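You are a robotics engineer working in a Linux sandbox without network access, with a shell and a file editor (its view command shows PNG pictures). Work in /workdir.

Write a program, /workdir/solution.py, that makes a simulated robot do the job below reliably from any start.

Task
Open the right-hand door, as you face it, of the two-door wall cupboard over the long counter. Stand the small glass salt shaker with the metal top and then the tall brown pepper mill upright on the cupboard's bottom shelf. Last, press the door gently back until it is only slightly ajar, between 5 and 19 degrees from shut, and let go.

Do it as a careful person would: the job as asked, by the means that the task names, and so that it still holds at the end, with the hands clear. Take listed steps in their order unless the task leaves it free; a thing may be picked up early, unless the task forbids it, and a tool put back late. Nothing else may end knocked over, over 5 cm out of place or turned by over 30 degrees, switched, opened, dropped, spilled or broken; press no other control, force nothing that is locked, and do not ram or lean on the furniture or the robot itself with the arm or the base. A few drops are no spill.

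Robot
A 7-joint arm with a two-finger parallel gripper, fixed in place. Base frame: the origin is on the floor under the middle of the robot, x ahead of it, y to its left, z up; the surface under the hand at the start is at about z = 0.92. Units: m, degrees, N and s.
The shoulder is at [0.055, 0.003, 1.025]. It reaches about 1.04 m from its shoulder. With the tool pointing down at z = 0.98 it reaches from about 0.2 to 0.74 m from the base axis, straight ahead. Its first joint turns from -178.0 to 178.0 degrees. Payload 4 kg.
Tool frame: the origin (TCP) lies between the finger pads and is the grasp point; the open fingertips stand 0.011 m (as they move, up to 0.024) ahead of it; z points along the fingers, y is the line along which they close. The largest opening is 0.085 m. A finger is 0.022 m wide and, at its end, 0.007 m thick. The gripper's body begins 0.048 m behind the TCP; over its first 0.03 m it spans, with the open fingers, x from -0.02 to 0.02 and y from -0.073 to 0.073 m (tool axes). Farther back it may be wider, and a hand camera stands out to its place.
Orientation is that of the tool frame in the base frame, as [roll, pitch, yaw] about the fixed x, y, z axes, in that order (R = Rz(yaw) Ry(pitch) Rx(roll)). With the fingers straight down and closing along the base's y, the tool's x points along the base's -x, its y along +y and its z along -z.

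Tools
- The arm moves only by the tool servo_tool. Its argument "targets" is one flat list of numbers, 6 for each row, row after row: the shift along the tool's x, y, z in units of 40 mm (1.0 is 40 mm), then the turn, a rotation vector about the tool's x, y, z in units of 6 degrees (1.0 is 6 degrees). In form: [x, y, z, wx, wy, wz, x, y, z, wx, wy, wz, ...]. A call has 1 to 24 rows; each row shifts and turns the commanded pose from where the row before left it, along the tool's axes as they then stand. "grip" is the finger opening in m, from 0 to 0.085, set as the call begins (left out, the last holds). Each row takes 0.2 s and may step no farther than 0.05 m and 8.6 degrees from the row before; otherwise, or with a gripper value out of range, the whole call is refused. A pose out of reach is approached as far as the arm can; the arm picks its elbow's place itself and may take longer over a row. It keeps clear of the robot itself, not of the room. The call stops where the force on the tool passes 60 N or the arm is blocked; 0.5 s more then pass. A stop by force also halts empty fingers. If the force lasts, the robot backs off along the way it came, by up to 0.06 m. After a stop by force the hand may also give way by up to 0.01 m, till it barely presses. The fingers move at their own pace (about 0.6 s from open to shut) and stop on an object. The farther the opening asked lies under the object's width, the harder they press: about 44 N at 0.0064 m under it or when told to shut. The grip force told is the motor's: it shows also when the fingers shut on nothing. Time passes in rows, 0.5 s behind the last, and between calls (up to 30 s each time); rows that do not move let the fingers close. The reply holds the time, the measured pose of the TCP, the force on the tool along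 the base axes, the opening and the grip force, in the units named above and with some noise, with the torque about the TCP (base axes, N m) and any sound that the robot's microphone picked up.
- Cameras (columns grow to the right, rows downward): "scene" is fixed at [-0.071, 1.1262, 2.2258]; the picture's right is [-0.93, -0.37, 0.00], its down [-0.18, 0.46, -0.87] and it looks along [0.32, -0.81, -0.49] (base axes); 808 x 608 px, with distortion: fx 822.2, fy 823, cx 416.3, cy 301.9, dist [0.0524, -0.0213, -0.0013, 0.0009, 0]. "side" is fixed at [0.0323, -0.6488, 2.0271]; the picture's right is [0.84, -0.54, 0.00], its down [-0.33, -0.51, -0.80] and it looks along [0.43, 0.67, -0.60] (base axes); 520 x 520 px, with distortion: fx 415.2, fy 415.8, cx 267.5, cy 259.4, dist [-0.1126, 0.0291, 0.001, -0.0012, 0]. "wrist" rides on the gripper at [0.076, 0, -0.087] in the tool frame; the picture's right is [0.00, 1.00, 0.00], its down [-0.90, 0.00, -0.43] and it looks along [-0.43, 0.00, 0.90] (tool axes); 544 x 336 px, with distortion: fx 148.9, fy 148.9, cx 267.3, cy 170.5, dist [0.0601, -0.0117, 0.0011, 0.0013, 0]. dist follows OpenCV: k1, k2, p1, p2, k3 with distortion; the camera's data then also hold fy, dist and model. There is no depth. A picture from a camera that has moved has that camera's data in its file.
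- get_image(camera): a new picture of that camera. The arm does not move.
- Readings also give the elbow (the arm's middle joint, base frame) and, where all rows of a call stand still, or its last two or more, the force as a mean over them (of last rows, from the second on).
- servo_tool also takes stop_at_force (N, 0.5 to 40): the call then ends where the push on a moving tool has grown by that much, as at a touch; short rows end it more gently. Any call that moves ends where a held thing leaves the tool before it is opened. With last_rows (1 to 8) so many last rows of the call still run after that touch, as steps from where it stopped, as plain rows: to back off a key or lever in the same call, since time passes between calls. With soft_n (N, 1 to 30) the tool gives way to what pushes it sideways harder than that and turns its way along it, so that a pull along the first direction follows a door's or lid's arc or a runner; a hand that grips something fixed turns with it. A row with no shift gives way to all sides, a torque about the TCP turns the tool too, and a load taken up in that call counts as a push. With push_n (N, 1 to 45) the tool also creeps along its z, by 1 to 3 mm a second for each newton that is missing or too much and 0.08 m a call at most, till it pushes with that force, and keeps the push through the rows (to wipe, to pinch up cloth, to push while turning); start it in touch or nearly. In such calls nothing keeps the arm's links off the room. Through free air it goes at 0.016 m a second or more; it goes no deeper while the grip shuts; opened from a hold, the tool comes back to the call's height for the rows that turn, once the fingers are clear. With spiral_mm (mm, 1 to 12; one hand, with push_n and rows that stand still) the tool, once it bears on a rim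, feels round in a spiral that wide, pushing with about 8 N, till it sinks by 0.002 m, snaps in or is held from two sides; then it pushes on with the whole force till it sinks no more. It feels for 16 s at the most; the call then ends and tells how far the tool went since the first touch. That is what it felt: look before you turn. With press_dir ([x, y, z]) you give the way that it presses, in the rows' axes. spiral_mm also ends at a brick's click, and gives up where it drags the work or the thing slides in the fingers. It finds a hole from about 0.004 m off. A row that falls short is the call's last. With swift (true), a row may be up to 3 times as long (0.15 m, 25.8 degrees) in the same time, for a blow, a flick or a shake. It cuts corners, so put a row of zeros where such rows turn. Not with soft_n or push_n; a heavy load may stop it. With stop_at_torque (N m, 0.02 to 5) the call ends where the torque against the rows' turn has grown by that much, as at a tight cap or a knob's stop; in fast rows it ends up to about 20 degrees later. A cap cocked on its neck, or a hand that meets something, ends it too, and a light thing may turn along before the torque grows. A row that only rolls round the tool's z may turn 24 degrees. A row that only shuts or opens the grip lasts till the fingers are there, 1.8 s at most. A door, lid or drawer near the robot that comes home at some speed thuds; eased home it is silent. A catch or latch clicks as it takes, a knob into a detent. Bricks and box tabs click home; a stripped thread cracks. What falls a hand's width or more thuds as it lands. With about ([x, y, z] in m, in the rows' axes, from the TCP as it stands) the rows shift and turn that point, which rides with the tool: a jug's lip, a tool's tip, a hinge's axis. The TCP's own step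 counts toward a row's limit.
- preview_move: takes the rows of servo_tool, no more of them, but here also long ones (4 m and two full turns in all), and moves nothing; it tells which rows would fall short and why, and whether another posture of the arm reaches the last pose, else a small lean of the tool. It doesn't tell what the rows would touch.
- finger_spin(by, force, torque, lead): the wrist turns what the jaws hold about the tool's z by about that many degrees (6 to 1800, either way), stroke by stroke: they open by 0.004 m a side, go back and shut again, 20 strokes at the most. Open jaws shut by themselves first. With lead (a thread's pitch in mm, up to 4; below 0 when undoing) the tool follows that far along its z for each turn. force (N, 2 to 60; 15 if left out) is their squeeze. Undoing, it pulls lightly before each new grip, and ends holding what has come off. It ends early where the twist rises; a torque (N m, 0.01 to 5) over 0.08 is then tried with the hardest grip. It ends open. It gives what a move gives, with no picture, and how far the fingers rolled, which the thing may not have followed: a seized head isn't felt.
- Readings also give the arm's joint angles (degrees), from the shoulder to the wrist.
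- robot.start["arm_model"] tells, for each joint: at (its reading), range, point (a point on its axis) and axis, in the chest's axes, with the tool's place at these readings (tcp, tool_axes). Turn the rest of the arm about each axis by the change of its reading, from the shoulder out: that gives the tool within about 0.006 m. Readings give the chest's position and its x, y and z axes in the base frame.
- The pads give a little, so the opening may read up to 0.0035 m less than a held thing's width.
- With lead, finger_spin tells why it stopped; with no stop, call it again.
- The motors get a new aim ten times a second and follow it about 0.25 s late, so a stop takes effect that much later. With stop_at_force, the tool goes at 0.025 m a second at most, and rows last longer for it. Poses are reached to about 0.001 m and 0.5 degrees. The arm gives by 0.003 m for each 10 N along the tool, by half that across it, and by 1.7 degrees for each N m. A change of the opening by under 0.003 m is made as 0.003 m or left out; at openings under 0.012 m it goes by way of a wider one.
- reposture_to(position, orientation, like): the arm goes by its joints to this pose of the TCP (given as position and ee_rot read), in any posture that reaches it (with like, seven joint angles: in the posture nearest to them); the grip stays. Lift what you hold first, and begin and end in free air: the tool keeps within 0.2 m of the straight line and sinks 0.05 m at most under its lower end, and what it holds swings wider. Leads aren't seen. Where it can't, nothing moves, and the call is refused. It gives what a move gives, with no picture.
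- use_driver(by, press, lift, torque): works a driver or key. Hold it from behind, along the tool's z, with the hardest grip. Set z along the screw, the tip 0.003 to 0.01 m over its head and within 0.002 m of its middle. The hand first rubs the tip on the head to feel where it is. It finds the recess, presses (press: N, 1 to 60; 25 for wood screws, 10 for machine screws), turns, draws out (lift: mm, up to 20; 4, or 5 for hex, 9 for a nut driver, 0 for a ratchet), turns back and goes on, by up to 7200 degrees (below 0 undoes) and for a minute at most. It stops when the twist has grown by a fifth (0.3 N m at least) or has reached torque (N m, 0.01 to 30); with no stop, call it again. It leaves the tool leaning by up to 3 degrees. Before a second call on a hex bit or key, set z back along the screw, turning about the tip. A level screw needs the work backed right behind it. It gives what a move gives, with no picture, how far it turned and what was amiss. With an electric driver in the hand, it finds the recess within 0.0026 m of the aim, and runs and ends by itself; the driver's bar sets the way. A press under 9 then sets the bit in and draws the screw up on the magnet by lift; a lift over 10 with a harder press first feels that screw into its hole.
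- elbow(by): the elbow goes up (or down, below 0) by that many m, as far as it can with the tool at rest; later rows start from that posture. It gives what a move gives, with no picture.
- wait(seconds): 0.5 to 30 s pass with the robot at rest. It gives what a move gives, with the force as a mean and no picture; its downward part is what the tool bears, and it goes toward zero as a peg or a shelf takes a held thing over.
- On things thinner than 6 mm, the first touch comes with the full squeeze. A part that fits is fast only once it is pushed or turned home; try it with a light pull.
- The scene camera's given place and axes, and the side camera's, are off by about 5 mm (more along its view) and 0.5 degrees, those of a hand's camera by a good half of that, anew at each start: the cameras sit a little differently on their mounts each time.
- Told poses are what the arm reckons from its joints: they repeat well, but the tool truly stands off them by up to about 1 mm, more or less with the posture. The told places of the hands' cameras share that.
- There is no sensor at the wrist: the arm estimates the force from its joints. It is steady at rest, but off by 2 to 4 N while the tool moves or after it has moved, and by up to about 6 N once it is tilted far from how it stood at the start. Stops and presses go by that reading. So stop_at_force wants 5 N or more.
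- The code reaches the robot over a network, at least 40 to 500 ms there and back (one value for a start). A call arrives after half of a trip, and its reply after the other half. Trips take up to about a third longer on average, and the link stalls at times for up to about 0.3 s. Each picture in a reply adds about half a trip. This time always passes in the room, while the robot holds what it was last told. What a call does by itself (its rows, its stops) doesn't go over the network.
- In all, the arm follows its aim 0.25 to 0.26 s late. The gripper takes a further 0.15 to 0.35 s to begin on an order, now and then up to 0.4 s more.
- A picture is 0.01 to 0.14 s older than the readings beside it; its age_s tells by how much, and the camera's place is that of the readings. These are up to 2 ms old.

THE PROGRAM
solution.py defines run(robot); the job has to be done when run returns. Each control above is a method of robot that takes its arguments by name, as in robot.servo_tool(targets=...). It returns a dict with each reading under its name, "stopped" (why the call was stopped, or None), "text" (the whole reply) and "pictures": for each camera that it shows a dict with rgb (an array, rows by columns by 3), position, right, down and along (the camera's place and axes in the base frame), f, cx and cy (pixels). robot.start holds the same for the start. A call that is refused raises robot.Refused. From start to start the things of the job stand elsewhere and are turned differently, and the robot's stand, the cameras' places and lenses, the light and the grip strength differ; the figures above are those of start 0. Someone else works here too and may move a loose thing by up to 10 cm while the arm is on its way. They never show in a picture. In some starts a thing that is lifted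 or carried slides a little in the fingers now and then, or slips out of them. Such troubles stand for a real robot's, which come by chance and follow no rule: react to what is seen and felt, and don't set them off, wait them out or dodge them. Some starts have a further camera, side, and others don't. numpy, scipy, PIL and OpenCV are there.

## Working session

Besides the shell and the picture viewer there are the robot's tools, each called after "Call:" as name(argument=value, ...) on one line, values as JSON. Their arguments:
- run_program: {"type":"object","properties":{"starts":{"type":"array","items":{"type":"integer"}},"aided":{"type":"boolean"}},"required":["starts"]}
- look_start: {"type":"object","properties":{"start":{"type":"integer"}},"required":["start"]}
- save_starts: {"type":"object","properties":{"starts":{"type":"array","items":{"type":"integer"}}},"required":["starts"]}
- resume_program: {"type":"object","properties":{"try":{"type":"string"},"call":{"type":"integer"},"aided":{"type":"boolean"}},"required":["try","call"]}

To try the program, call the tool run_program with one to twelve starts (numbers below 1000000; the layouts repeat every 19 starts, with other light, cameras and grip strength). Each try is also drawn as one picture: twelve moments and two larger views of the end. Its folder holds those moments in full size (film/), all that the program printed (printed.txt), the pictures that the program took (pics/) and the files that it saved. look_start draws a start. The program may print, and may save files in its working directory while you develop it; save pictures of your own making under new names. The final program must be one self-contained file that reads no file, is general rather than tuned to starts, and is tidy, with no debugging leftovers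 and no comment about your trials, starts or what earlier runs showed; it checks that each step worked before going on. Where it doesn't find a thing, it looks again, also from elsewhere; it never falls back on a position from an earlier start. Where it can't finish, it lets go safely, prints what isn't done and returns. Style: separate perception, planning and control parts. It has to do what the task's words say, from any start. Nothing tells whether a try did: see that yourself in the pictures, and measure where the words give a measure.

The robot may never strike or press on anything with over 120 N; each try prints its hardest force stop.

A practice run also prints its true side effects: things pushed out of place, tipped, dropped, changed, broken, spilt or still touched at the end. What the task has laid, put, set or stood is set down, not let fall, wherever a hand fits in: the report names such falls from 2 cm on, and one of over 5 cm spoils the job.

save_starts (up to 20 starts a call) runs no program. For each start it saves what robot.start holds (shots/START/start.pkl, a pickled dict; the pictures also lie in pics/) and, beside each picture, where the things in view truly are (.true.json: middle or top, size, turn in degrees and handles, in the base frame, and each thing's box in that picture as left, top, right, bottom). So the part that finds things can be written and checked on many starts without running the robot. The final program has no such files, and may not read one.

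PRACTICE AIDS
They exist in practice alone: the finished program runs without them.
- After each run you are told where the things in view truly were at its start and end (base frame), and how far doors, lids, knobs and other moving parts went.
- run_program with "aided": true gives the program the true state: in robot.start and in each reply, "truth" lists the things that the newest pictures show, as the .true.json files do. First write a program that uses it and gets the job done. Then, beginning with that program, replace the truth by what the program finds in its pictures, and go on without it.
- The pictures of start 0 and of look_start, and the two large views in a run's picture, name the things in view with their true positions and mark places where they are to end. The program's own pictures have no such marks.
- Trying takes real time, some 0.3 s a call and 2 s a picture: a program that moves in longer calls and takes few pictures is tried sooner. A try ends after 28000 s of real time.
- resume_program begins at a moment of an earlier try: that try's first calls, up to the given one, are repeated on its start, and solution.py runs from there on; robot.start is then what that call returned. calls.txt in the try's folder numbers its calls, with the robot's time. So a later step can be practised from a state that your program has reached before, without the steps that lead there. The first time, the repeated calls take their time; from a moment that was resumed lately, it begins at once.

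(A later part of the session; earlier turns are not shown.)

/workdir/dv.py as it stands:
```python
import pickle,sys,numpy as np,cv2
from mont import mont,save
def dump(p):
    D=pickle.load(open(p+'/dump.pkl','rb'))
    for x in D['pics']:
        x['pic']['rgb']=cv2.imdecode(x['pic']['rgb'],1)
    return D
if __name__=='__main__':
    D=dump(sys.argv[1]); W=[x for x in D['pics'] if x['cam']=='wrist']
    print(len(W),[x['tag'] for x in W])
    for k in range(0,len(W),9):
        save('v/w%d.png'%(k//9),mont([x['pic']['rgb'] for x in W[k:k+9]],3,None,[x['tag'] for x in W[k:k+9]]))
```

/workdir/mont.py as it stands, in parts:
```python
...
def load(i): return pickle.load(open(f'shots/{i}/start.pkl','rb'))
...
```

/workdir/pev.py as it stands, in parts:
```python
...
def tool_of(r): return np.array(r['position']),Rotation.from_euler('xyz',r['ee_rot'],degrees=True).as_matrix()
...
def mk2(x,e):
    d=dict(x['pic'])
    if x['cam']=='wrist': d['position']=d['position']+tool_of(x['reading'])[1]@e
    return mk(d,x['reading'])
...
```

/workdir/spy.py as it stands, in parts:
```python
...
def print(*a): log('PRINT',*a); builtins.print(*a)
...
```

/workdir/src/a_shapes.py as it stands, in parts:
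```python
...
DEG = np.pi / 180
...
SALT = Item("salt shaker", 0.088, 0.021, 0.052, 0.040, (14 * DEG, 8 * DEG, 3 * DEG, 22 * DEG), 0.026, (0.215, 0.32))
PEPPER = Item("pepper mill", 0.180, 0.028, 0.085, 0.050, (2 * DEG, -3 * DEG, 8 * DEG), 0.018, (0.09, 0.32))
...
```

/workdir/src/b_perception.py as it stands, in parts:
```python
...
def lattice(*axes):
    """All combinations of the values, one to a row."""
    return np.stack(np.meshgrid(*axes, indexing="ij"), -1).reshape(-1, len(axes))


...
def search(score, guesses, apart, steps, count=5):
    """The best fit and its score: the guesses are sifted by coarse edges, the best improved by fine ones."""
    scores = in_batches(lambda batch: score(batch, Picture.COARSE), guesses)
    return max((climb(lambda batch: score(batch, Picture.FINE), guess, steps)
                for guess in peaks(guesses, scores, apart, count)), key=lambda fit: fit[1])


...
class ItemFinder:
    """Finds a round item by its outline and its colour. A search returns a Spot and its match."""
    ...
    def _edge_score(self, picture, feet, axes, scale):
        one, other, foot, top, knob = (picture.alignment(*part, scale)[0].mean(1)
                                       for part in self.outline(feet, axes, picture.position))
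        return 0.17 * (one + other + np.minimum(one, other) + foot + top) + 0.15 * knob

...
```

```bash
cd /workdir && cat > h1.py <<'E'
from pev import *
import pickle
O=pickle.load(open('held.pkl','rb'))
bad={('023_start103',22),('023_start106',54),('023_start106',85)}
def held(F,picture,tcp,tool,dip,drop0,tilts=(0.,),prior=0.04,cap=0.06):
    def place(g):
        d=dip+g[:,2:3]
        axis=np.cos(d)*tool[:,0]-np.sin(d)*tool[:,2]
        return tcp-g[:,:1]*axis+g[:,1:2]*np.cross(axis,tool[:,1]),axis
    def score(g,scale):
        return F._edge_score(picture,*place(g),scale)-np.minimum(prior*((g[:,1]/0.005)**2+(g[:,2]/(5*DEG))**2),cap)
    g=lattice(np.arange(drop0-0.02,F.item.height-0.008,0.002),np.arange(-0.046,0.017,0.002),np.array(tilts)*DEG)
    return search(score,g,(0.005,0.005,6*DEG),(0.0007,0.0007,0 if len(tilts)==1 else 1.5*DEG))
if __name__=='__main__':
  for o in O:
    it=SALT if o['name']==SALT.name else PEPPER; F=ItemFinder(it); p=mk2(o['x'],o['e']); tcp,tool=tool_of(o['x']['reading'])
    t=o['true'] if (o['d'],o['call']) not in bad else None
    a,ma=held(F,p,tcp,tool,o['dip'],o['drop'])
    b,mb=held(F,p,tcp,tool,o['dip'],o['drop'],np.arange(-24,25,4))
    r=lambda v:np.r_[v[:2]*1000,v[2]/DEG].round(0).astype(int)
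    tt=None if t is None else t-[0,0,o['dip']]
    flag=t is None and (abs(a[1])>.005 or abs(b[1])>.005 or abs(b[2])>4*DEG) or t is not None and (np.abs(tt-a)[:2].max()>.004 or np.abs((tt-b)/[.004,.004,4*DEG]).max()>1 or abs(tt[1])>.005)
    if flag or not 'x': print(o['d'],o['call'],it.name[:4],'dip%.0f drop%.0f'%(o['dip']/DEG,o['drop']*1e3),'true',None if t is None else r(tt),'2d',r(a),'%.2f'%ma,'3d',r(b),'%.2f'%mb,'gap %.1f/%.1f'%(o['x']['reading']['finger_gap']*1e3,o['g0']*1e3))
E
time python h1.py
```

```text
010_start52 44 salt dip22 drop52 true [53 -1  0] 2d [52  2  0] 0.23 3d [46  3 20] 0.33 gap 37.1/37.1
010_start53 71 salt dip8 drop52 true [49  8  0] 2d [50  9  0] 0.18 3d [40 -1 11] 0.19 gap 38.0/38.0
011_start54 43 salt dip35 drop52 true [52  6  0] 2d [42  3  0] 0.20 3d [54 13 11] 0.38 gap 38.1/38.1
011_start54 96 pepp dip-3 drop85 true [85 -7  0] 2d [82 -4  0] 0.17 3d [ 84 -10  -4] 0.18 gap 48.3/48.3
011_start55 38 salt dip14 drop52 true [53 -1  0] 2d [55  1  0] 0.24 3d [42  2 28] 0.32 gap 37.2/37.2
011_start57 37 salt dip8 drop52 true [53  2  0] 2d [50 -1  0] 0.17 3d [41 -8 11] 0.19 gap 37.5/37.5
011_start57 59 pepp dip-3 drop85 true [ 85 -10   0] 2d [83 -9  0] 0.18 3d [ 83 -10  -2] 0.20 gap 48.0/48.0
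011_start58 38 salt dip8 drop52 true [53  6  0] 2d [48 -2  0] 0.18 3d [37 -7 16] 0.20 gap 37.5/37.5
011_start59 37 salt dip8 drop52 true [52  9  0] 2d [56 13  0] 0.14 3d [ 51 -11  27] 0.28 gap 37.7/37.7
011_start59 62 pepp dip-3 drop85 true [148 -21   0] 2d [155  -1   0] 0.07 3d [142 -15  18] 0.07 gap 49.1/50.0
012_start63 37 salt dip8 drop52 true [53 -5  0] 2d [54  0  0] 0.19 3d [53 -1  1] 0.19 gap 37.2/37.2
012_start64 89 salt dip14 drop52 true [53 -4  0] 2d [50 -8  0] 0.20 3d [41 -1 27] 0.36 gap 37.1/37.1
012_start65 41 salt dip14 drop52 true [51 -1  0] 2d [53 -1  0] 0.24 3d [42  2 27] 0.35 gap 36.9/36.9
012_start73 40 salt dip14 drop52 true [53  0  0] 2d [52  2  0] 0.26 3d [ 80 -12  18] 0.29 gap 36.6/36.6
012_start81 39 salt dip55 drop52 true [52 -2  0] 2d [80 -1  0] 0.24 3d [69  0  2] 0.30 gap 38.4/38.4
013_start68 53 salt dip14 drop52 true [52 -4  0] 2d [52 -2  0] 0.23 3d [40  0 27] 0.36 gap 36.7/36.7
013_start72 58 salt dip8 drop52 true [52 10  0] 2d [45 -1  0] 0.18 3d [46 -1 -1] 0.19 gap 37.7/37.7
014_start70 55 salt dip3 drop52 true [54  8  0] 2d [48 -2  0] 0.17 3d [48 -2 -1] 0.18 gap 37.5/37.5
014_start71 100 salt dip14 drop52 true [54  8  0] 2d [46  1  0] 0.14 3d [46  1  0] 0.14 gap 37.5/37.5
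014_start74 95 salt dip8 drop52 true [57 11  0] 2d [53  3  0] 0.16 3d [38 -7 18] 0.17 gap 36.8/37.2
014_start75 59 salt dip3 drop52 true [47  9  0] 2d [48 14  0] 0.15 3d [48 17 -5] 0.19 gap 38.4/38.4
015_start66 87 salt dip3 drop52 true [52  9  0] 2d [47 -1  0] 0.14 3d [48  1  3] 0.16 gap 37.7/37.7
015_start69 63 salt dip3 drop52 true [52  8  0] 2d [50  8  0] 0.20 3d [33 -9 20] 0.21 gap 37.1/37.1
015_start78 54 salt dip3 drop52 true [50  8  0] 2d [51 10  0] 0.16 3d [41 -3 14] 0.15 gap 38.1/38.1
015_start80 69 salt dip8 drop52 true [49  9  0] 2d [50  9  0] 0.14 3d [40 -2 13] 0.14 gap 37.6/37.6
015_start80 139 pepp dip-3 drop85 true [98  6  0] 2d [98  3  0] 0.19 3d [98  3 -1] 0.19 gap 46.9/48.0
015_start82 57 salt dip3 drop52 true [52  8  0] 2d [53 10  0] 0.16 3d [43 -4 14] 0.16 gap 37.1/37.1
016_start71 67 salt dip14 drop52 true [52  9  0] 2d [45  2  0] 0.12 3d [52 -8 25] 0.23 gap 37.5/37.5
016_start76 70 salt dip-12 drop52 true [57 10  0] 2d [59 16  0] 0.17 3d [46 -8 23] 0.17 gap 36.0/36.8
016_start77 101 salt dip3 drop52 true [51  9  0] 2d [54 12  0] 0.19 3d [57 -8 25] 0.23 gap 37.6/37.6
016_start83 53 salt dip14 drop52 true [53  8  0] 2d [43 -3  0] 0.16 3d [61 -6 21] 0.22 gap 37.8/37.8
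016_start84 107 salt dip14 drop52 true [54 10  0] 2d [56 12  0] 0.14 3d [57 -8 23] 0.23 gap 37.7/37.7
016_start85 76 salt dip3 drop52 true [51  9  0] 2d [53 14  0] 0.19 3d [42 -9  2] 0.17 gap 37.2/37.2
016_start85 100 pepp dip-3 drop85 true [ 85 -14   0] 2d [ 84 -13   0] 0.18 3d [ 84 -14  -2] 0.19 gap 48.0/48.0
017_start87 59 salt dip14 drop52 true None 2d [51 -1  0] 0.23 3d [41  1 28] 0.36 gap 37.2/37.2
017_start89 37 salt dip14 drop52 true None 2d [60 -1  0] 0.24 3d [48 -1 26] 0.39 gap 36.0/36.8
017_start90 43 salt dip14 drop52 true None 2d [60 -1  0] 0.19 3d [45 -3 25] 0.35 gap 36.8/37.2
017_start91 37 salt dip22 drop52 true None 2d [48 -3  0] 0.21 3d [46  4 19] 0.22 gap 37.1/37.1
017_start92 40 salt dip22 drop52 true None 2d [52 -3  0] 0.24 3d [56  6 22] 0.35 gap 36.7/37.2
017_start92 152 pepp dip2 drop85 true None 2d [97 12  0] 0.15 3d [102  15   4] 0.16 gap 46.8/48.4
017_start93 37 salt dip14 drop52 true None 2d [53 -1  0] 0.22 3d [41  2 28] 0.28 gap 37.1/37.1
018_start92 63 pepp dip2 drop85 true [92  7  0] 2d [90  2  0] 0.15 3d [90  2  0] 0.15 gap 47.6/48.4
019_start100 73 salt dip8 drop52 true [35  9  0] 2d [34  0  0] 0.16 3d [34  0  1] 0.16 gap 39.1/39.1
019_start100 135 salt dip8 drop52 true [54  8  0] 2d [49  0  0] 0.20 3d [36 -6 17] 0.20 gap 37.2/37.2
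019_start94 59 salt dip-12 drop52 true [53  6  0] 2d [53 13  0] 0.19 3d [52 16 -5] 0.20 gap 37.7/37.7
019_start95 55 salt dip3 drop52 true [50  9  0] 2d [48  1  0] 0.08 3d [ 47 -17 -15] 0.10 gap 37.2/37.2
019_start96 55 salt dip3 drop52 true [51  8  0] 2d [47 -1  0] 0.16 3d [47 -1  1] 0.17 gap 37.7/37.7
019_start96 96 pepp dip-12 drop85 true [96  6  0] 2d [97  0  0] 0.16 3d [96 10  8] 0.17 gap 46.8/47.6
019_start97 51 salt dip3 drop52 true [51  8  0] 2d [50 10  0] 0.18 3d [36 -6 19] 0.17 gap 38.0/38.0
019_start99 55 salt dip8 drop52 true [52  9  0] 2d [46  2  0] 0.17 3d [35 -5 16] 0.20 gap 38.0/38.0
021_start115 52 salt dip8 drop52 true None 2d [52 -1  0] 0.20 3d [42 -8 12] 0.21 gap 36.9/36.9
021_start116 35 salt dip8 drop52 true None 2d [ 72 -12   0] 0.15 3d [ 69 -11  27] 0.38 gap 32.8/37.2
021_start118 36 salt dip14 drop52 true None 2d [53 -3  0] 0.18 3d [41  0 28] 0.35 gap 37.3/37.3
021_start119 38 salt dip80 drop52 true None 2d [51  1  0] 0.20 3d [ 81  12 -17] 0.24 gap 38.7/38.7
021_start119 61 salt dip14 drop52 true None 2d [53 -2  0] 0.18 3d [40  1 28] 0.32 gap 37.2/37.2
022_start121 39 salt dip14 drop52 true None 2d [53 -3  0] 0.18 3d [51 -1 28] 0.33 gap 37.2/37.2
022_start123 57 salt dip-12 drop52 true None 2d [58 15  0] 0.17 3d [57  9  8] 0.18 gap 35.9/36.9
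022_start124 36 salt dip14 drop52 true None 2d [52 -2  0] 0.19 3d [40  2 27] 0.21 gap 36.8/36.8
022_start126 41 salt dip3 drop52 true None 2d [ 75 -22   0] 0.15 3d [ 71 -24   5] 0.15 gap 32.4/37.2
022_start128 38 salt dip22 drop52 true None 2d [50 -1  0] 0.24 3d [47  4 20] 0.41 gap 37.2/37.2
022_start130 45 salt dip14 drop52 true None 2d [49 -2  0] 0.24 3d [ 46 -28  25] 0.25 gap 36.8/36.8
022_start131 36 salt dip14 drop52 true None 2d [58 -2  0] 0.20 3d [45 -2 25] 0.33 gap 36.4/37.2
023_start101 21 salt dip80 drop52 true [75 -3  0] 2d [74 -1  0] 0.19 3d [ 61   5 -23] 0.38 gap 36.1/36.1
023_start101 27 salt dip80 drop52 true [51 -8 -4] 2d [49  0  0] 0.15 3d [ 75 -23 -29] 0.21 gap 38.4/38.4
023_start101 33 salt dip80 drop52 true [65 -1  0] 2d [63  2  0] 0.20 3d [64  6 -7] 0.23 gap 36.8/36.8
023_start101 39 salt dip80 drop52 true [52  0  0] 2d [53  3  0] 0.23 3d [58  5 -8] 0.24 gap 38.4/38.4
023_start101 45 salt dip80 drop52 true [65 -1  0] 2d [63  2  0] 0.21 3d [63  7 -8] 0.23 gap 36.8/36.8
023_start101 51 salt dip80 drop52 true [ 68 -16  -8] 2d [49  5  0] 0.19 3d [46  6 -3] 0.19 gap 32.4/32.4
023_start101 73 pepp dip2 drop85 true [155 -17  -3] 2d [125  -1   0] 0.07 3d [ 78 -11  28] 0.14 gap 49.9/49.7
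023_start101 79 pepp dip2 drop85 true [ 85 -14  15] 2d [ 88 -26   0] 0.10 3d [ 83 -13  16] 0.19 gap 47.6/47.6
023_start101 91 pepp dip2 drop85 true [85  5  0] 2d [84  4  0] 0.23 3d [84  4 -1] 0.23 gap 48.3/48.3
023_start101 97 pepp dip2 drop85 true [ 85 -18   0] 2d [ 85 -18   0] 0.15 3d [ 84 -17   1] 0.16 gap 50.8/50.4
023_start103 16 salt dip80 drop52 true [ 79 -19  -1] 2d [52  2  0] 0.17 3d [ 73   6 -21] 0.20 gap 29.7/29.7
023_start103 28 salt dip80 drop52 true [55  0  8] 2d [69  1  0] 0.32 3d [ 81  17 -14] 0.35 gap 38.3/38.3
023_start103 34 salt dip80 drop52 true [ 65 -20   0] 2d [52  2  0] 0.16 3d [52  2 -1] 0.16 gap 28.9/28.9
023_start103 40 salt dip80 drop52 true [77  1  0] 2d [79 -1  0] 0.19 3d [ 60  11 -17] 0.27 gap 35.9/35.9
023_start103 46 salt dip80 drop52 true [ 52 -11   4] 2d [47 -1  0] 0.16 3d [ 81   8 -20] 0.31 gap 38.3/38.3
023_start103 52 salt dip80 drop52 true [ 73 -18   0] 2d [52  4  0] 0.18 3d [52  3 -2] 0.19 gap 30.0/30.0
023_start103 74 pepp dip2 drop85 true [ 86 -12   0] 2d [ 86 -13   0] 0.17 3d [ 86 -13   1] 0.17 gap 47.5/47.5
023_start103 86 pepp dip2 drop85 true [101  -7   4] 2d [101  -2   0] 0.13 3d [100   2  18] 0.14 gap 46.4/46.4
023_start103 98 pepp dip2 drop85 true [ 86 -25   0] 2d [ 86 -28   0] 0.10 3d [ 88 -30  -6] 0.12 gap 50.0/50.0
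023_start103 104 pepp dip2 drop85 true [129  -5   7] 2d [124  -1   0] 0.11 3d [124  -1   0] 0.11 gap 45.1/45.1
023_start105 59 pepp dip2 drop85 true [ 86 -23  10] 2d [ 88 -29   0] 0.08 3d [ 84 -27   7] 0.11 gap 48.0/47.5
023_start105 65 pepp dip2 drop85 true [149  -4   0] 2d [150  -2   0] 0.16 3d [121   0  -1] 0.16 gap 46.7/46.0
023_start105 71 pepp dip2 drop85 true [ 79 -21   0] 2d [ 82 -23   0] 0.12 3d [ 82 -24  -1] 0.13 gap 52.5/52.5
023_start106 18 salt dip35 drop52 true [51 -3  0] 2d [51 -1  0] 0.20 3d [51  2  8] 0.37 gap 37.4/37.4
023_start106 24 salt dip35 drop52 true [ 47 -19   0] 2d [35 -9  0] 0.18 3d [ 61 -24   8] 0.27 gap 37.4/37.1
023_start106 30 salt dip35 drop52 true [ 61 -12   0] 2d [62 -9  0] 0.28 3d [62 -9  3] 0.35 gap 35.7/35.7
023_start106 36 salt dip35 drop52 true [51  0  0] 2d [58 -2  0] 0.20 3d [56  7  9] 0.31 gap 38.1/38.1
023_start106 42 salt dip35 drop52 true [ 66 -30   0] 2d [ 68 -28   0] 0.14 3d [32 -9 18] 0.19 gap 35.7/35.7
023_start106 48 salt dip35 drop52 true [68 -7  0] 2d [68 -4  0] 0.19 3d [69 -3  5] 0.35 gap 34.7/34.7
023_start106 54 salt dip35 drop52 true None 2d [ 70 -13   0] 0.16 3d [ 70 -13   0] 0.16 gap 35.3/38.8
023_start106 73 pepp dip2 drop85 true [156  -1   9] 2d [153   1   0] 0.12 3d [149  -4  19] 0.13 gap 47.3/47.3
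023_start106 91 pepp dip2 drop85 true [ 92 -20  -5] 2d [ 89 -20   0] 0.08 3d [ 91 -22  -4] 0.10 gap 51.1/51.1
023_start106 97 pepp dip2 drop85 true [143  -1   0] 2d [140  -1   0] 0.14 3d [106  -5  26] 0.14 gap 46.9/46.9
023_start106 109 pepp dip2 drop85 true [119  -9  13] 2d [122  -1   0] 0.08 3d [109 -10  26] 0.11 gap 44.4/44.4
023_start110 34 salt dip55 drop52 true [70  0  0] 2d [73  0  0] 0.18 3d [ 51   1 -14] 0.22 gap 36.3/36.3
023_start110 40 salt dip55 drop52 true [52  1 17] 2d [66  1  0] 0.33 3d [66  1  1] 0.34 gap 38.7/38.7
023_start110 46 salt dip55 drop52 true [ 52 -23   0] 2d [ 44 -22   0] 0.16 3d [42 -1  3] 0.22 gap 38.4/38.4
023_start110 52 salt dip55 drop52 true [ 53 -26   0] 2d [45 -4  0] 0.21 3d [ 45 -23  -9] 0.31 gap 39.3/39.3
023_start110 81 pepp dip2 drop85 true [117  -6   0] 2d [117  -2   0] 0.14 3d [117  -2   0] 0.14 gap 44.7/44.7
023_start110 87 pepp dip2 drop85 true [85 11  0] 2d [85 11  0] 0.19 3d [86 12  2] 0.20 gap 48.3/48.3
023_start110 93 pepp dip2 drop85 true [122 -24  -6] 2d [128   1   0] 0.05 3d [125 -23 -10] 0.06 gap 49.2/49.2
real	0m40.862s
user	0m39.755s
sys	0m0.361s
```

```bash
cd /workdir && sed -n '/handling/,$p' runs/022_start126/log.txt | cut -c1-210 | head -60; python s6.py 2>/dev/null | tail -40
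```

```text
* handling style 0.052 Pick c3.8 L5 E0 [0.034 0.073 0.108 0.675 0.   ] | Place c9.6 L2 E0 [0.061 0.215 0.306 0.   ] 32.3s
  25 servo t80 travel r6  [0.2006, -0.0015, 1.6088] F [4.0, 1.0, 1.6] g 0.0852 0.0 [  46  -61   25  104  120  -31 -115]  
  26 servo t84 travel r18  [0.1743, 0.3805, 1.2556] F [-0.5, -0.4, 1.7] g 0.0852 0.2 [  45   -8  -10   85  157  -76 -140]  
  27 servo t87 travel r12  [0.0739, 0.586, 0.9922] F [1.3, 0.2, 3.0] g 0.0852 0.0 [  58   28  -23   95  149  -37 -107]  
  28 servo t90 travel r10  [0.0525, 0.6139, 0.8967] F [1.9, 1.8, 3.0] g 0.0852 0.1 [  74   42  -38  116  123   48 -131]  
  29 servo t93 travel r13  [0.2246, 0.4683, 1.1602] F [1.5, -1.2, 0.7] g 0.0852 0.1 [  79   25  -31   79   61   97 -109]  
  30 pic wrist stow/take
  31 pic scene stow/take
  32 pic side stow/take
* locate sup1.15 close0.66 salt [0.343 0.477 0.964] up true None 2.6s
* locate sup1.34 close0.89 pepp [0.521 0.247 1.01 ] up true None 4.8s
  33 servo t98 travel r1  [0.2364, 0.4739, 1.1599] F [0.6, -0.9, 0.5] g 0.0852 0.0 [  79   26  -31   77   62   97 -108]  
  34 servo t101 grip_item r13  [0.2821, 0.4742, 0.9801] F [1.7, -0.1, 0.7] g 0.0852 0.1 [  90   54  -15  101   86  101 -155]  
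  35 pic wrist stow/take/grip_item
* again m0.67 salt [0.342 0.475 0.964] up true None 0.2s
* again m0.65 salt [0.343 0.476 0.964] up true None 0.1s
  36 servo t105 grip_item r9 {'stop_at_force': 10} [0.3434, 0.4752, 0.9718] F [1.0, -2.5, 1.8] g 0.0852 0.2 [  85   54  -12  102   92   96 -156]  
  37 servo t107 grip_item r4 {'grip': 0.0} [0.3432, 0.4756, 0.9719] F [0.3, -1.6, 0.7] g 0.0372 38.2 [  85   54  -12  102   92   96 -155]  
  38 servo t111 lift r15  [0.4169, 0.4758, 1.1822] F [3.7, -1.3, -0.8] g 0.0324 38.8 [  76   32  -12   95   96   87 -126]  
  39 servo t116 travel r20  [0.4895, 0.3215, 1.4853] F [4.3, -0.6, -0.2] g 0.0324 39.0 [ 57  -3  -6  83  79  52 -76]  
  40 servo t118 travel r10  [0.6478, 0.2776, 1.5571] F [1.6, -1.7, -0.7] g 0.0324 39.2 [ 36   8   5  58  28  30 -25]  
  41 pic wrist stow/put/put
* held drop 0.0584 m0.09 was 0.0520 true None 0.1s
  42 servo t125 put r21 {'stop_at_force': 10} [0.776, 0.3197, 1.5517] F [-1.2, 1.1, 2.6] g 0.0324 38.5 [ 28  33   0  20  15  42 -12]  
  43 wait t126 put r0 {'seconds': 0.5} [0.7761, 0.3197, 1.5517] F [-1.1, 1.0, 2.4] g 0.0324 38.7 [ 28  33   0  20  15  42 -12]  
  44 servo t132 put r24 {'stop_at_force': 6} [0.7757, 0.3192, 1.532] F [2.3, -0.4, 1.3] g 0.0324 38.5 [ 28  29   1  31  16  34 -15] stopped in row 24: the force on the tool changed by as much as was ask 
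  45 servo t134 set_gap r4 {'grip': 0.06} [0.7762, 0.3193, 1.5321] F [3.0, -0.1, 1.3] g 0.0604 0.1 [ 28  29   1  30  16  35 -15]  
  46 servo t139 put r19  [0.6487, 0.2777, 1.56] F [3.0, -0.4, 0.9] g 0.0604 0.0 [ 35   8   5  56  25  31 -23]  thud, thud
  47 pic wrist stow/put/put/check_shelf
* standing m0.07 salt [0.753 0.331 1.522] up true None 0.1s
* plan View c0.4 L1 E0 [0.048 0.036 0.214] 1.4s
* review n1 0.4 -> None 0.0s
* review n250 0.4 -> View c0.4 L1 E0 [0.063 0.029 0.213] 0.1s
  48 servo t141 travel r4  [0.5672, 0.306, 1.5342] F [3.8, -1.3, 1.6] g 0.0604 0.0 [ 68   7  16  65  71  52 -65]  
  49 pic wrist stow/put/put/check_shelf
* standing m0.00 salt [0.747 0.274 1.522] up true None 0.1s
PRINT Trouble: the salt shaker isn't seen standing on the shelf.
  50 servo t143 set_gap r4 {'grip': 0.085} [0.5668, 0.3057, 1.5336] F [3.0, -1.2, 1.5] g 0.0852 0.0 [ 68   7  16  65  71  52 -65]  
  51 pic wrist stow/take/find
  52 pic scene stow/take/find
  53 pic side stow/take/find
* locate salt shaker NONE None 12.0s
* locate sup0.99 close0.00 pepp [0.506 0.249 1.01 ] up true None 2.6s
* plan View c0.8 L1 E0 [0.062 0.964 0.335] 1.7s
  54 servo t158 travel r14  [0.3272, 0.3052, 1.1953] F [0.0, -1.6, 0.9] g 0.0852 0.1 [ 75  -1   2  90  33  79 -72]  
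  55 pic wrist stow/take/find
  56 pic scene stow/take/find
  57 pic side stow/take/find
* locate salt shaker NONE None 24.3s
* locate sup1.38 close0.82 pepp [0.517 0.25  1.01 ] up true None 2.2s
* plan View c0.2 L1 E0 [0.119 0.997 0.33 ] 0.7s
  58 servo t171 travel r3  [0.2605, 0.2817, 1.1979] F [1.9, -0.6, 2.0] g 0.0852 0.0 [ 84  -7   1  94  32  85 -76]  
  59 pic wrist stow/take/find
  60 pic scene stow/take/find
  61 pic side stow/take/find
* locate salt shaker NONE None 13.3s
* locate sup1.47 close0.81 pepp [0.518 0.25  1.01 ] up true None 1.9s
* plan View c0.7 L2 E0 [-0.29   0.947  0.326] 2.1s
  62 servo t186 travel r8  [0.3309, 0.054, 1.181] F [0.8, -0.3, 2.4] g 0.0852 0.0 [ 81 -36  20 111  38  83 -53]  
  63 servo t188 travel r5  [0.2566, 0.0076, 1.1846] F [1.4, -2.3, 0.6] g 0.0852 0.0 [ 65 -35  -1 113  36  95 -76]  
014_start66 salt [-0.3   0.13  1.15] hd    6 -> [-0.3   0.13] moved 0.00 up
014_start66 salt [-0.34  0.13  1.02] hd   12 -> [-0.35  0.12] moved 0.01 lie12
015_start66 salt [-0.26  0.3   1.2 ] hd  -93 -> [-0.23  0.34] moved 0.05 lie-95
015_start80 salt [-0.3   0.43  1.05] hd  100 -> [-0.3   0.43] moved 0.00 up
015_start80 pepp [-0.26  0.11  1.27] hd   47 -> [-0.4   0.13] moved 0.14 lie167
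015_start80 pepp [-0.37  0.13  1.01] hd  -15 -> [-0.39  0.13] moved 0.02 lie169
016_start76 salt [-0.3   0.11  1.09] hd -123 -> [-0.29  0.12] moved 0.01 lie-124
016_start84 salt [-0.27  0.33  1.19] hd  113 -> [-0.25  0.3 ] moved 0.04 lie105
016_start84 salt [-0.26  0.31  1.22] hd   82 -> [-0.26  0.37] moved 0.06 lie83
016_start84 salt [-0.27  0.38  1.  ] hd  -98 -> [-0.26  0.37] moved 0.01 lie81
016_start85 salt [-0.35  0.15  1.02] hd  -10 -> [-0.35  0.15] moved 0.00 lie170
017_start87 salt [-0.28  0.53  1.06] hd  -18 -> [-0.28  0.54] moved 0.01 up
017_start92 pepp [-0.3  -0.09  1.18] hd   45 -> [-0.22 -0.2 ] moved 0.13 lie-53
017_start92 pepp [-0.28 -0.17  1.26] hd  -17 -> [-0.12 -0.27] moved 0.19 lie9
017_start93 pepp [-0.26 -0.13  1.24] hd  -18 -> [-0.23  0.01] moved 0.15 lie71
018_start92 pepp [-0.3  -0.17  1.2 ] hd    9 -> [-0.3  -0.14] moved 0.03 lie3
018_start92 pepp [-0.3  -0.14  1.09] hd    7 -> [-0.31 -0.13] moved 0.01 lie3
019_start100 salt [-0.28  0.28  1.21] hd   15 -> [-0.25  0.28] moved 0.03 lie10
019_start100 salt [-0.28  0.28  1.05] hd -171 -> [-0.24  0.22] moved 0.07 lie14
019_start100 pepp [-0.26  0.12  1.32] hd   64 -> ?
021_start115 salt [-0.32  0.18  1.09] hd   86 -> [-0.34  0.17] moved 0.02 up
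021_start115 pepp [-0.25  0.1   1.34] hd   30 -> [-0.22 -0.03] moved 0.14 lie-70
021_start116 pepp [-0.24  0.06  1.34] hd   18 -> ?
021_start118 pepp [-0.25  0.14  1.36] hd   41 -> [-0.23  0.3 ] moved 0.16 lie77
021_start118 pepp [-0.28  0.3   1.11] hd   81 -> [-0.29  0.27] moved 0.02 lie77
022_start123 salt [-0.3   0.13  1.15] hd    7 -> [-0.31  0.08] moved 0.05 lie-106
022_start123 pepp [-0.29  0.    1.26] hd  -30 -> [-0.36 -0.13] moved 0.15 lie-124
022_start131 pepp [-0.27  0.01  1.33] hd    0 -> [-0.2   0.02] moved 0.07 up
```

```bash
cd /workdir && grep -A12 -m1 'grip_item r4' runs/021_start116/log.txt | cut -c1-200; cat > h2.py <<'E'
from h1 import *
sel=[('021_start116',35),('022_start126',41),('022_start131',36),('017_start89',37),('022_start124',36),('015_start66',87),('023_start106',42),('023_start106',24)]
ims=[]
for d,c in sel:
    o=[o for o in O if o['d']==d and o['call']==c][0]
    im=cv2.resize((255*(o['x']['pic']['rgb'][90:300,180:355]/255.)**.7).astype(np.uint8),None,fx=2,fy=2,interpolation=cv2.INTER_CUBIC)
    cv2.putText(im,'%s %d dip%.0f'%(d[4:],c,o['dip']/DEG),(2,14),0,.5,(255,255,0),1); ims.append(im)
cv2.imwrite('v/x.png',np.vstack([np.hstack(ims[:4]),np.hstack(ims[4:])])[...,::-1])
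E
python h2.py
```

```text
  31 servo t78 grip_item r4 {'grip': 0.0} [0.4506, 0.1029, 0.9721] F [-0.8, -0.6, 1.0] g 0.0372 42.9 [ 99 -97  89 127  32  29  64]  
  32 servo t82 lift r14  [0.4265, 0.1039, 1.1827] F [0.3, -0.1, -0.9] g 0.0328 42.8 [ 97 -76  62 120  13  36  48]  
  33 servo t87 travel r24  [0.6408, 0.1818, 1.5405] F [-0.6, -0.3, -1.9] g 0.0328 42.8 [ 56   2  37  62  11  35 -12]  
  34 servo t88 travel r1  [0.6487, 0.1848, 1.5549] F [-0.2, 0.1, -2.3] g 0.0328 42.9 [ 55   6  38  56  11  39 -14]  
  35 pic wrist stow/put/put
* held drop 0.0809 m0.13 was 0.0520 true None 0.0s
* review n1 3.0 -> None 0.0s
* review n250 3.0 -> None 0.1s
* plan Place c4.5 L1 E0 [0.061 0.283 0.23  0.041] 1.4s
  36 servo t91 travel r3  [0.6442, 0.1558, 1.5857] F [1.3, -0.1, -1.4] g 0.0328 43.0 [47  4 36 53 -4 39  0]  
  37 servo t97 put r21 {'stop_at_force': 10} [0.7761, 0.1861, 1.5727] F [-0.2, -0.8, -1.5] g 0.0328 43.0 [ 25  27  32  24 -26  47   5]  
  38 wait t98 put r0 {'seconds': 0.5} [0.7761, 0.1863, 1.5726] F [-0.5, -0.8, -1.4] g 0.0328 42.5 [ 25  27  32  24 -26  47   5]  
  39 servo t102 put r24 {'stop_at_force': 6} [0.7756, 0.1863, 1.5657] F [-1.9, -0.9, 0.2] g 0.0328 43.1 [ 27  26  35  28 -28  44   7] stopped in row 13: the force on the tool changed by as much as was
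```

View /workdir/v/x.png

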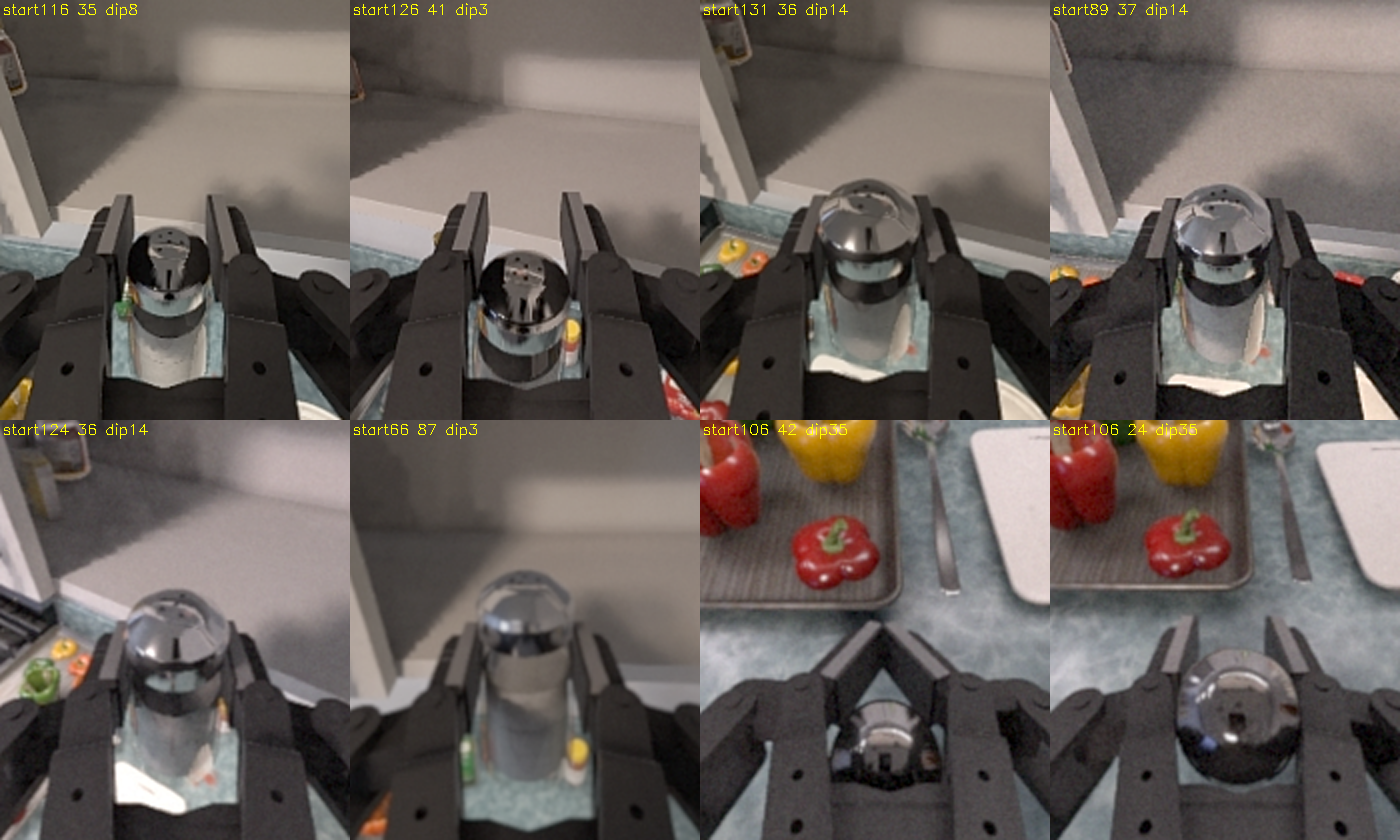

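```bash
cd /workdir && sed -n '/36 servo/,/check_shelf/p' runs/021_start116/log.txt | cut -c1-150 | head -12; cat > h3.py <<'E'
from pev import *
import pickle
O=pickle.load(open('held.pkl','rb'))
bad={('023_start103',22),('023_start106',54),('023_start106',85)}
def held(F,picture,tcp,tool,dip,drop0,prior=0.02,cap=0.04):
    axis=np.cos(dip)*tool[:,0]-np.sin(dip)*tool[:,2]
    def score(g,scale):
        feet=tcp-g[:,:1]*axis+g[:,1:]*np.cross(axis,tool[:,1])
        return F._edge_score(picture,feet,np.tile(axis,(len(g),1)),scale)-np.minimum(prior*(g[:,1]/0.005)**2,cap)
    g=lattice(np.arange(drop0-0.006,F.item.height+0.006,0.0015),np.arange(-0.03,0.0151,0.0015))
    return search(score,g,(0.005,0.005),(0.0005,0.0005))
M={SALT:[],PEPPER:[]}
for o in O:
    it=SALT if o['name']==SALT.name else PEPPER; F=ItemFinder(it); p=mk2(o['x'],o['e']); tcp,tool=tool_of(o['x']['reading'])
    t=o['true'] if (o['d'],o['call']) not in bad else None
    a,ma=held(F,p,tcp,tool,o['dip'],o['drop'])
    r=lambda v:(v[:2]*1000).round(0).astype(int)
    dg=o['x']['reading']['finger_gap']-o['g0']
    if not o['d'].startswith('023'): M[it].append(ma)
    flag=ma<.135 or abs(dg)>.002 or a[0]-o['drop']>.014 or a[1]<-.008 or t is not None and abs(t[0]-a[0])>.007
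    if flag: print(o['d'],o['call'],it.name[:4],'dip%.0f drop%.0f'%(o['dip']/DEG,o['drop']*1e3),'true',None if t is None else (r(t),round((t[2]-o['dip'])/DEG)),'2d',r(a),'%.2f'%ma,'gap %.1f/%.1f'%(o['x']['reading']['finger_gap']*1e3,o['g0']*1e3))
for it in M: print(it.name,np.percentile(M[it],[0,5,10,25,50,75]),len(M[it]))
E
python h3.py
```

```text
  36 servo t91 travel r3  [0.6442, 0.1558, 1.5857] F [1.3, -0.1, -1.4] g 0.0328 43.0 [47  4 36 53 -4 39  0]  
  37 servo t97 put r21 {'stop_at_force': 10} [0.7761, 0.1861, 1.5727] F [-0.2, -0.8, -1.5] g 0.0328 43.0 [ 25  27  32  24 -26  47   5]  
  38 wait t98 put r0 {'seconds': 0.5} [0.7761, 0.1863, 1.5726] F [-0.5, -0.8, -1.4] g 0.0328 42.5 [ 25  27  32  24 -26  47   5]  
  39 servo t102 put r24 {'stop_at_force': 6} [0.7756, 0.1863, 1.5657] F [-1.9, -0.9, 0.2] g 0.0328 43.1 [ 27  26  35  28 -28  44   7] stopped in row 1
  40 wait t103 put r0 {'seconds': 0.5} [0.7756, 0.1863, 1.5657] F [-1.9, -0.7, -0.3] g 0.0328 42.7 [ 27  26  35  28 -28  44   7]  
  41 servo t104 put r24 {'stop_at_force': 6} [0.7752, 0.1861, 1.5657] F [-2.1, 0.2, 0.4] g 0.0328 42.4 [ 27  26  35  28 -28  45   7] stopped in row 6:
  42 servo t106 set_gap r4 {'grip': 0.06} [0.776, 0.1866, 1.5659] F [-1.2, 0.2, -0.8] g 0.0608 0.0 [ 27  26  35  28 -28  45   7]  
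  43 servo t111 put r20  [0.646, 0.1558, 1.5893] F [-0.8, 0.3, -1.8] g 0.0608 0.0 [48  5 38 52 -6 40  2]  
  44 pic wrist stow/put/put/check_shelf
011_start54 43 salt dip35 drop52 true (array([52,  6]), 0) 2d [44  3] 0.19 gap 38.1/38.1
011_start57 59 pepp dip-3 drop85 true (array([ 85, -10]), 0) 2d [83 -9] 0.20 gap 48.0/48.0
011_start58 38 salt dip8 drop52 true (array([53,  6]), 0) 2d [45 -8] 0.18 gap 37.5/37.5
011_start59 62 pepp dip-3 drop85 true (array([148, -21]), 0) 2d [114   0] 0.07 gap 49.1/50.0
012_start81 39 salt dip55 drop52 true (array([52, -2]), 0) 2d [85 -1] 0.24 gap 38.4/38.4
013_start72 58 salt dip8 drop52 true (array([52, 10]), 0) 2d [45 -1] 0.19 gap 37.7/37.7
014_start74 144 pepp dip-3 drop85 true (array([123,  -2]), 0) 2d [123  -3] 0.19 gap 44.8/48.0
015_start82 103 pepp dip-22 drop85 true (array([84,  1]), 0) 2d [83  3] 0.13 gap 48.3/48.3
016_start71 67 salt dip14 drop52 true (array([52,  9]), 0) 2d [47  3] 0.13 gap 37.5/37.5
016_start85 100 pepp dip-3 drop85 true (array([ 85, -14]), 0) 2d [ 84 -13] 0.20 gap 48.0/48.0
017_start90 69 pepp dip-3 drop85 true None 2d [109  -1] 0.14 gap 46.1/48.0
017_start92 152 pepp dip2 drop85 true None 2d [102  14] 0.16 gap 46.8/48.4
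019_start100 73 salt dip8 drop52 true (array([35,  9]), 0) 2d [63  2] 0.10 gap 39.1/39.1
019_start95 55 salt dip3 drop52 true (array([50,  9]), 0) 2d [53 13] 0.11 gap 37.2/37.2
021_start116 35 salt dip8 drop52 true None 2d [ 72 -12] 0.17 gap 32.8/37.2
022_start124 61 pepp dip2 drop85 true None 2d [140   0] 0.18 gap 46.7/48.3
022_start126 41 salt dip3 drop52 true None 2d [ 76 -21] 0.16 gap 32.4/37.2
023_start101 21 salt dip80 drop52 true (array([75, -3]), 0) 2d [94 -2] 0.19 gap 36.1/36.1
023_start101 33 salt dip80 drop52 true (array([65, -1]), 0) 2d [72 -1] 0.19 gap 36.8/36.8
023_start101 45 salt dip80 drop52 true (array([65, -1]), 0) 2d [69  3] 0.20 gap 36.8/36.8
023_start101 51 salt dip80 drop52 true (array([ 68, -16]), -8) 2d [49  5] 0.19 gap 32.4/32.4
023_start101 57 salt dip80 drop52 true (array([77,  0]), 0) 2d [74  2] 0.20 gap 35.7/35.7
023_start101 73 pepp dip2 drop85 true (array([155, -17]), -3) 2d [134 -19] 0.08 gap 49.9/49.7
023_start101 79 pepp dip2 drop85 true (array([ 85, -14]), 15) 2d [ 88 -26] 0.12 gap 47.6/47.6
023_start101 85 pepp dip2 drop85 true (array([104,   1]), 0) 2d [102   1] 0.22 gap 46.5/46.5
023_start101 97 pepp dip2 drop85 true (array([ 85, -18]), 0) 2d [ 85 -17] 0.17 gap 50.8/50.4
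023_start101 109 pepp dip2 drop85 true (array([135,  -4]), 0) 2d [134  -2] 0.21 gap 46.5/46.5
023_start103 16 salt dip80 drop52 true (array([ 79, -19]), -1) 2d [52  2] 0.18 gap 29.7/29.7
023_start103 22 salt dip80 drop52 true None 2d [65  4] 0.26 gap 30.0/39.2
023_start103 28 salt dip80 drop52 true (array([55,  0]), 8) 2d [68  2] 0.31 gap 38.3/38.3
023_start103 34 salt dip80 drop52 true (array([ 65, -20]), 0) 2d [52  2] 0.16 gap 28.9/28.9
023_start103 40 salt dip80 drop52 true (array([77,  1]), 0) 2d [93 -2] 0.19 gap 35.9/35.9
023_start103 52 salt dip80 drop52 true (array([ 73, -18]), 0) 2d [52  4] 0.19 gap 30.0/30.0
023_start103 68 pepp dip2 drop85 true (array([141,  -3]), 0) 2d [141  -2] 0.15 gap 46.7/46.7
023_start103 74 pepp dip2 drop85 true (array([ 86, -12]), 0) 2d [ 86 -12] 0.19 gap 47.5/47.5
023_start103 86 pepp dip2 drop85 true (array([101,  -7]), 4) 2d [101  -8] 0.15 gap 46.4/46.4
023_start103 92 pepp dip2 drop85 true (array([117,   1]), 0) 2d [116   1] 0.17 gap 45.1/45.1
023_start103 98 pepp dip2 drop85 true (array([ 86, -25]), 0) 2d [ 86 -25] 0.12 gap 50.0/50.0
023_start103 104 pepp dip2 drop85 true (array([129,  -5]), 7) 2d [124   0] 0.11 gap 45.1/45.1
023_start105 41 pepp dip2 drop85 true (array([107,  -1]), 0) 2d [105  -2] 0.21 gap 46.0/46.0
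023_start105 59 pepp dip2 drop85 true (array([ 86, -23]), 10) 2d [ 88 -29] 0.10 gap 48.0/47.5
023_start105 65 pepp dip2 drop85 true (array([149,  -4]), 0) 2d [150  -2] 0.16 gap 46.7/46.0
023_start105 71 pepp dip2 drop85 true (array([ 79, -21]), 0) 2d [ 82 -24] 0.14 gap 52.5/52.5
023_start106 18 salt dip35 drop52 true (array([51, -3]), 0) 2d [65 -1] 0.20 gap 37.4/37.4
023_start106 24 salt dip35 drop52 true (array([ 47, -19]), 0) 2d [44 -9] 0.16 gap 37.4/37.1
023_start106 30 salt dip35 drop52 true (array([ 61, -12]), 0) 2d [62 -9] 0.30 gap 35.7/35.7
023_start106 48 salt dip35 drop52 true (array([68, -7]), 0) 2d [69 -4] 0.21 gap 34.7/34.7
023_start106 54 salt dip35 drop52 true None 2d [ 70 -13] 0.18 gap 35.3/38.8
023_start106 73 pepp dip2 drop85 true (array([156,  -1]), 9) 2d [154   2] 0.12 gap 47.3/47.3
023_start106 85 pepp dip2 drop85 true None 2d [120   3] 0.17 gap 45.1/48.3
023_start106 91 pepp dip2 drop85 true (array([ 92, -20]), -5) 2d [ 89 -18] 0.10 gap 51.1/51.1
023_start106 97 pepp dip2 drop85 true (array([143,  -1]), 0) 2d [140  -1] 0.14 gap 46.9/46.9
023_start106 103 pepp dip2 drop85 true (array([120,   0]), 0) 2d [117   2] 0.14 gap 44.8/44.8
023_start106 109 pepp dip2 drop85 true (array([119,  -9]), 13) 2d [122  -1] 0.09 gap 44.4/44.4
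023_start110 34 salt dip55 drop52 true (array([70,  0]), 0) 2d [94  1] 0.24 gap 36.3/36.3
023_start110 40 salt dip55 drop52 true (array([52,  1]), 17) 2d [64  1] 0.33 gap 38.7/38.7
023_start110 46 salt dip55 drop52 true (array([ 52, -23]), 0) 2d [ 93 -25] 0.21 gap 38.4/38.4
023_start110 52 salt dip55 drop52 true (array([ 53, -26]), 0) 2d [45 -4] 0.23 gap 39.3/39.3
023_start110 69 pepp dip2 drop85 true (array([127,  -1]), 0) 2d [127   1] 0.16 gap 45.3/45.3
023_start110 81 pepp dip2 drop85 true (array([117,  -6]), 0) 2d [117  -2] 0.13 gap 44.7/44.7
023_start110 93 pepp dip2 drop85 true (array([122, -24]), -6) 2d [121 -21] 0.07 gap 49.2/49.2
023_start110 99 pepp dip2 drop85 true (array([120,   1]), 3) 2d [120   3] 0.19 gap 44.7/44.7
salt shaker [0.105 0.155 0.16  0.175 0.2   0.225] 69
pepper mill [0.068 0.149 0.16  0.19  0.222 0.243] 58
```

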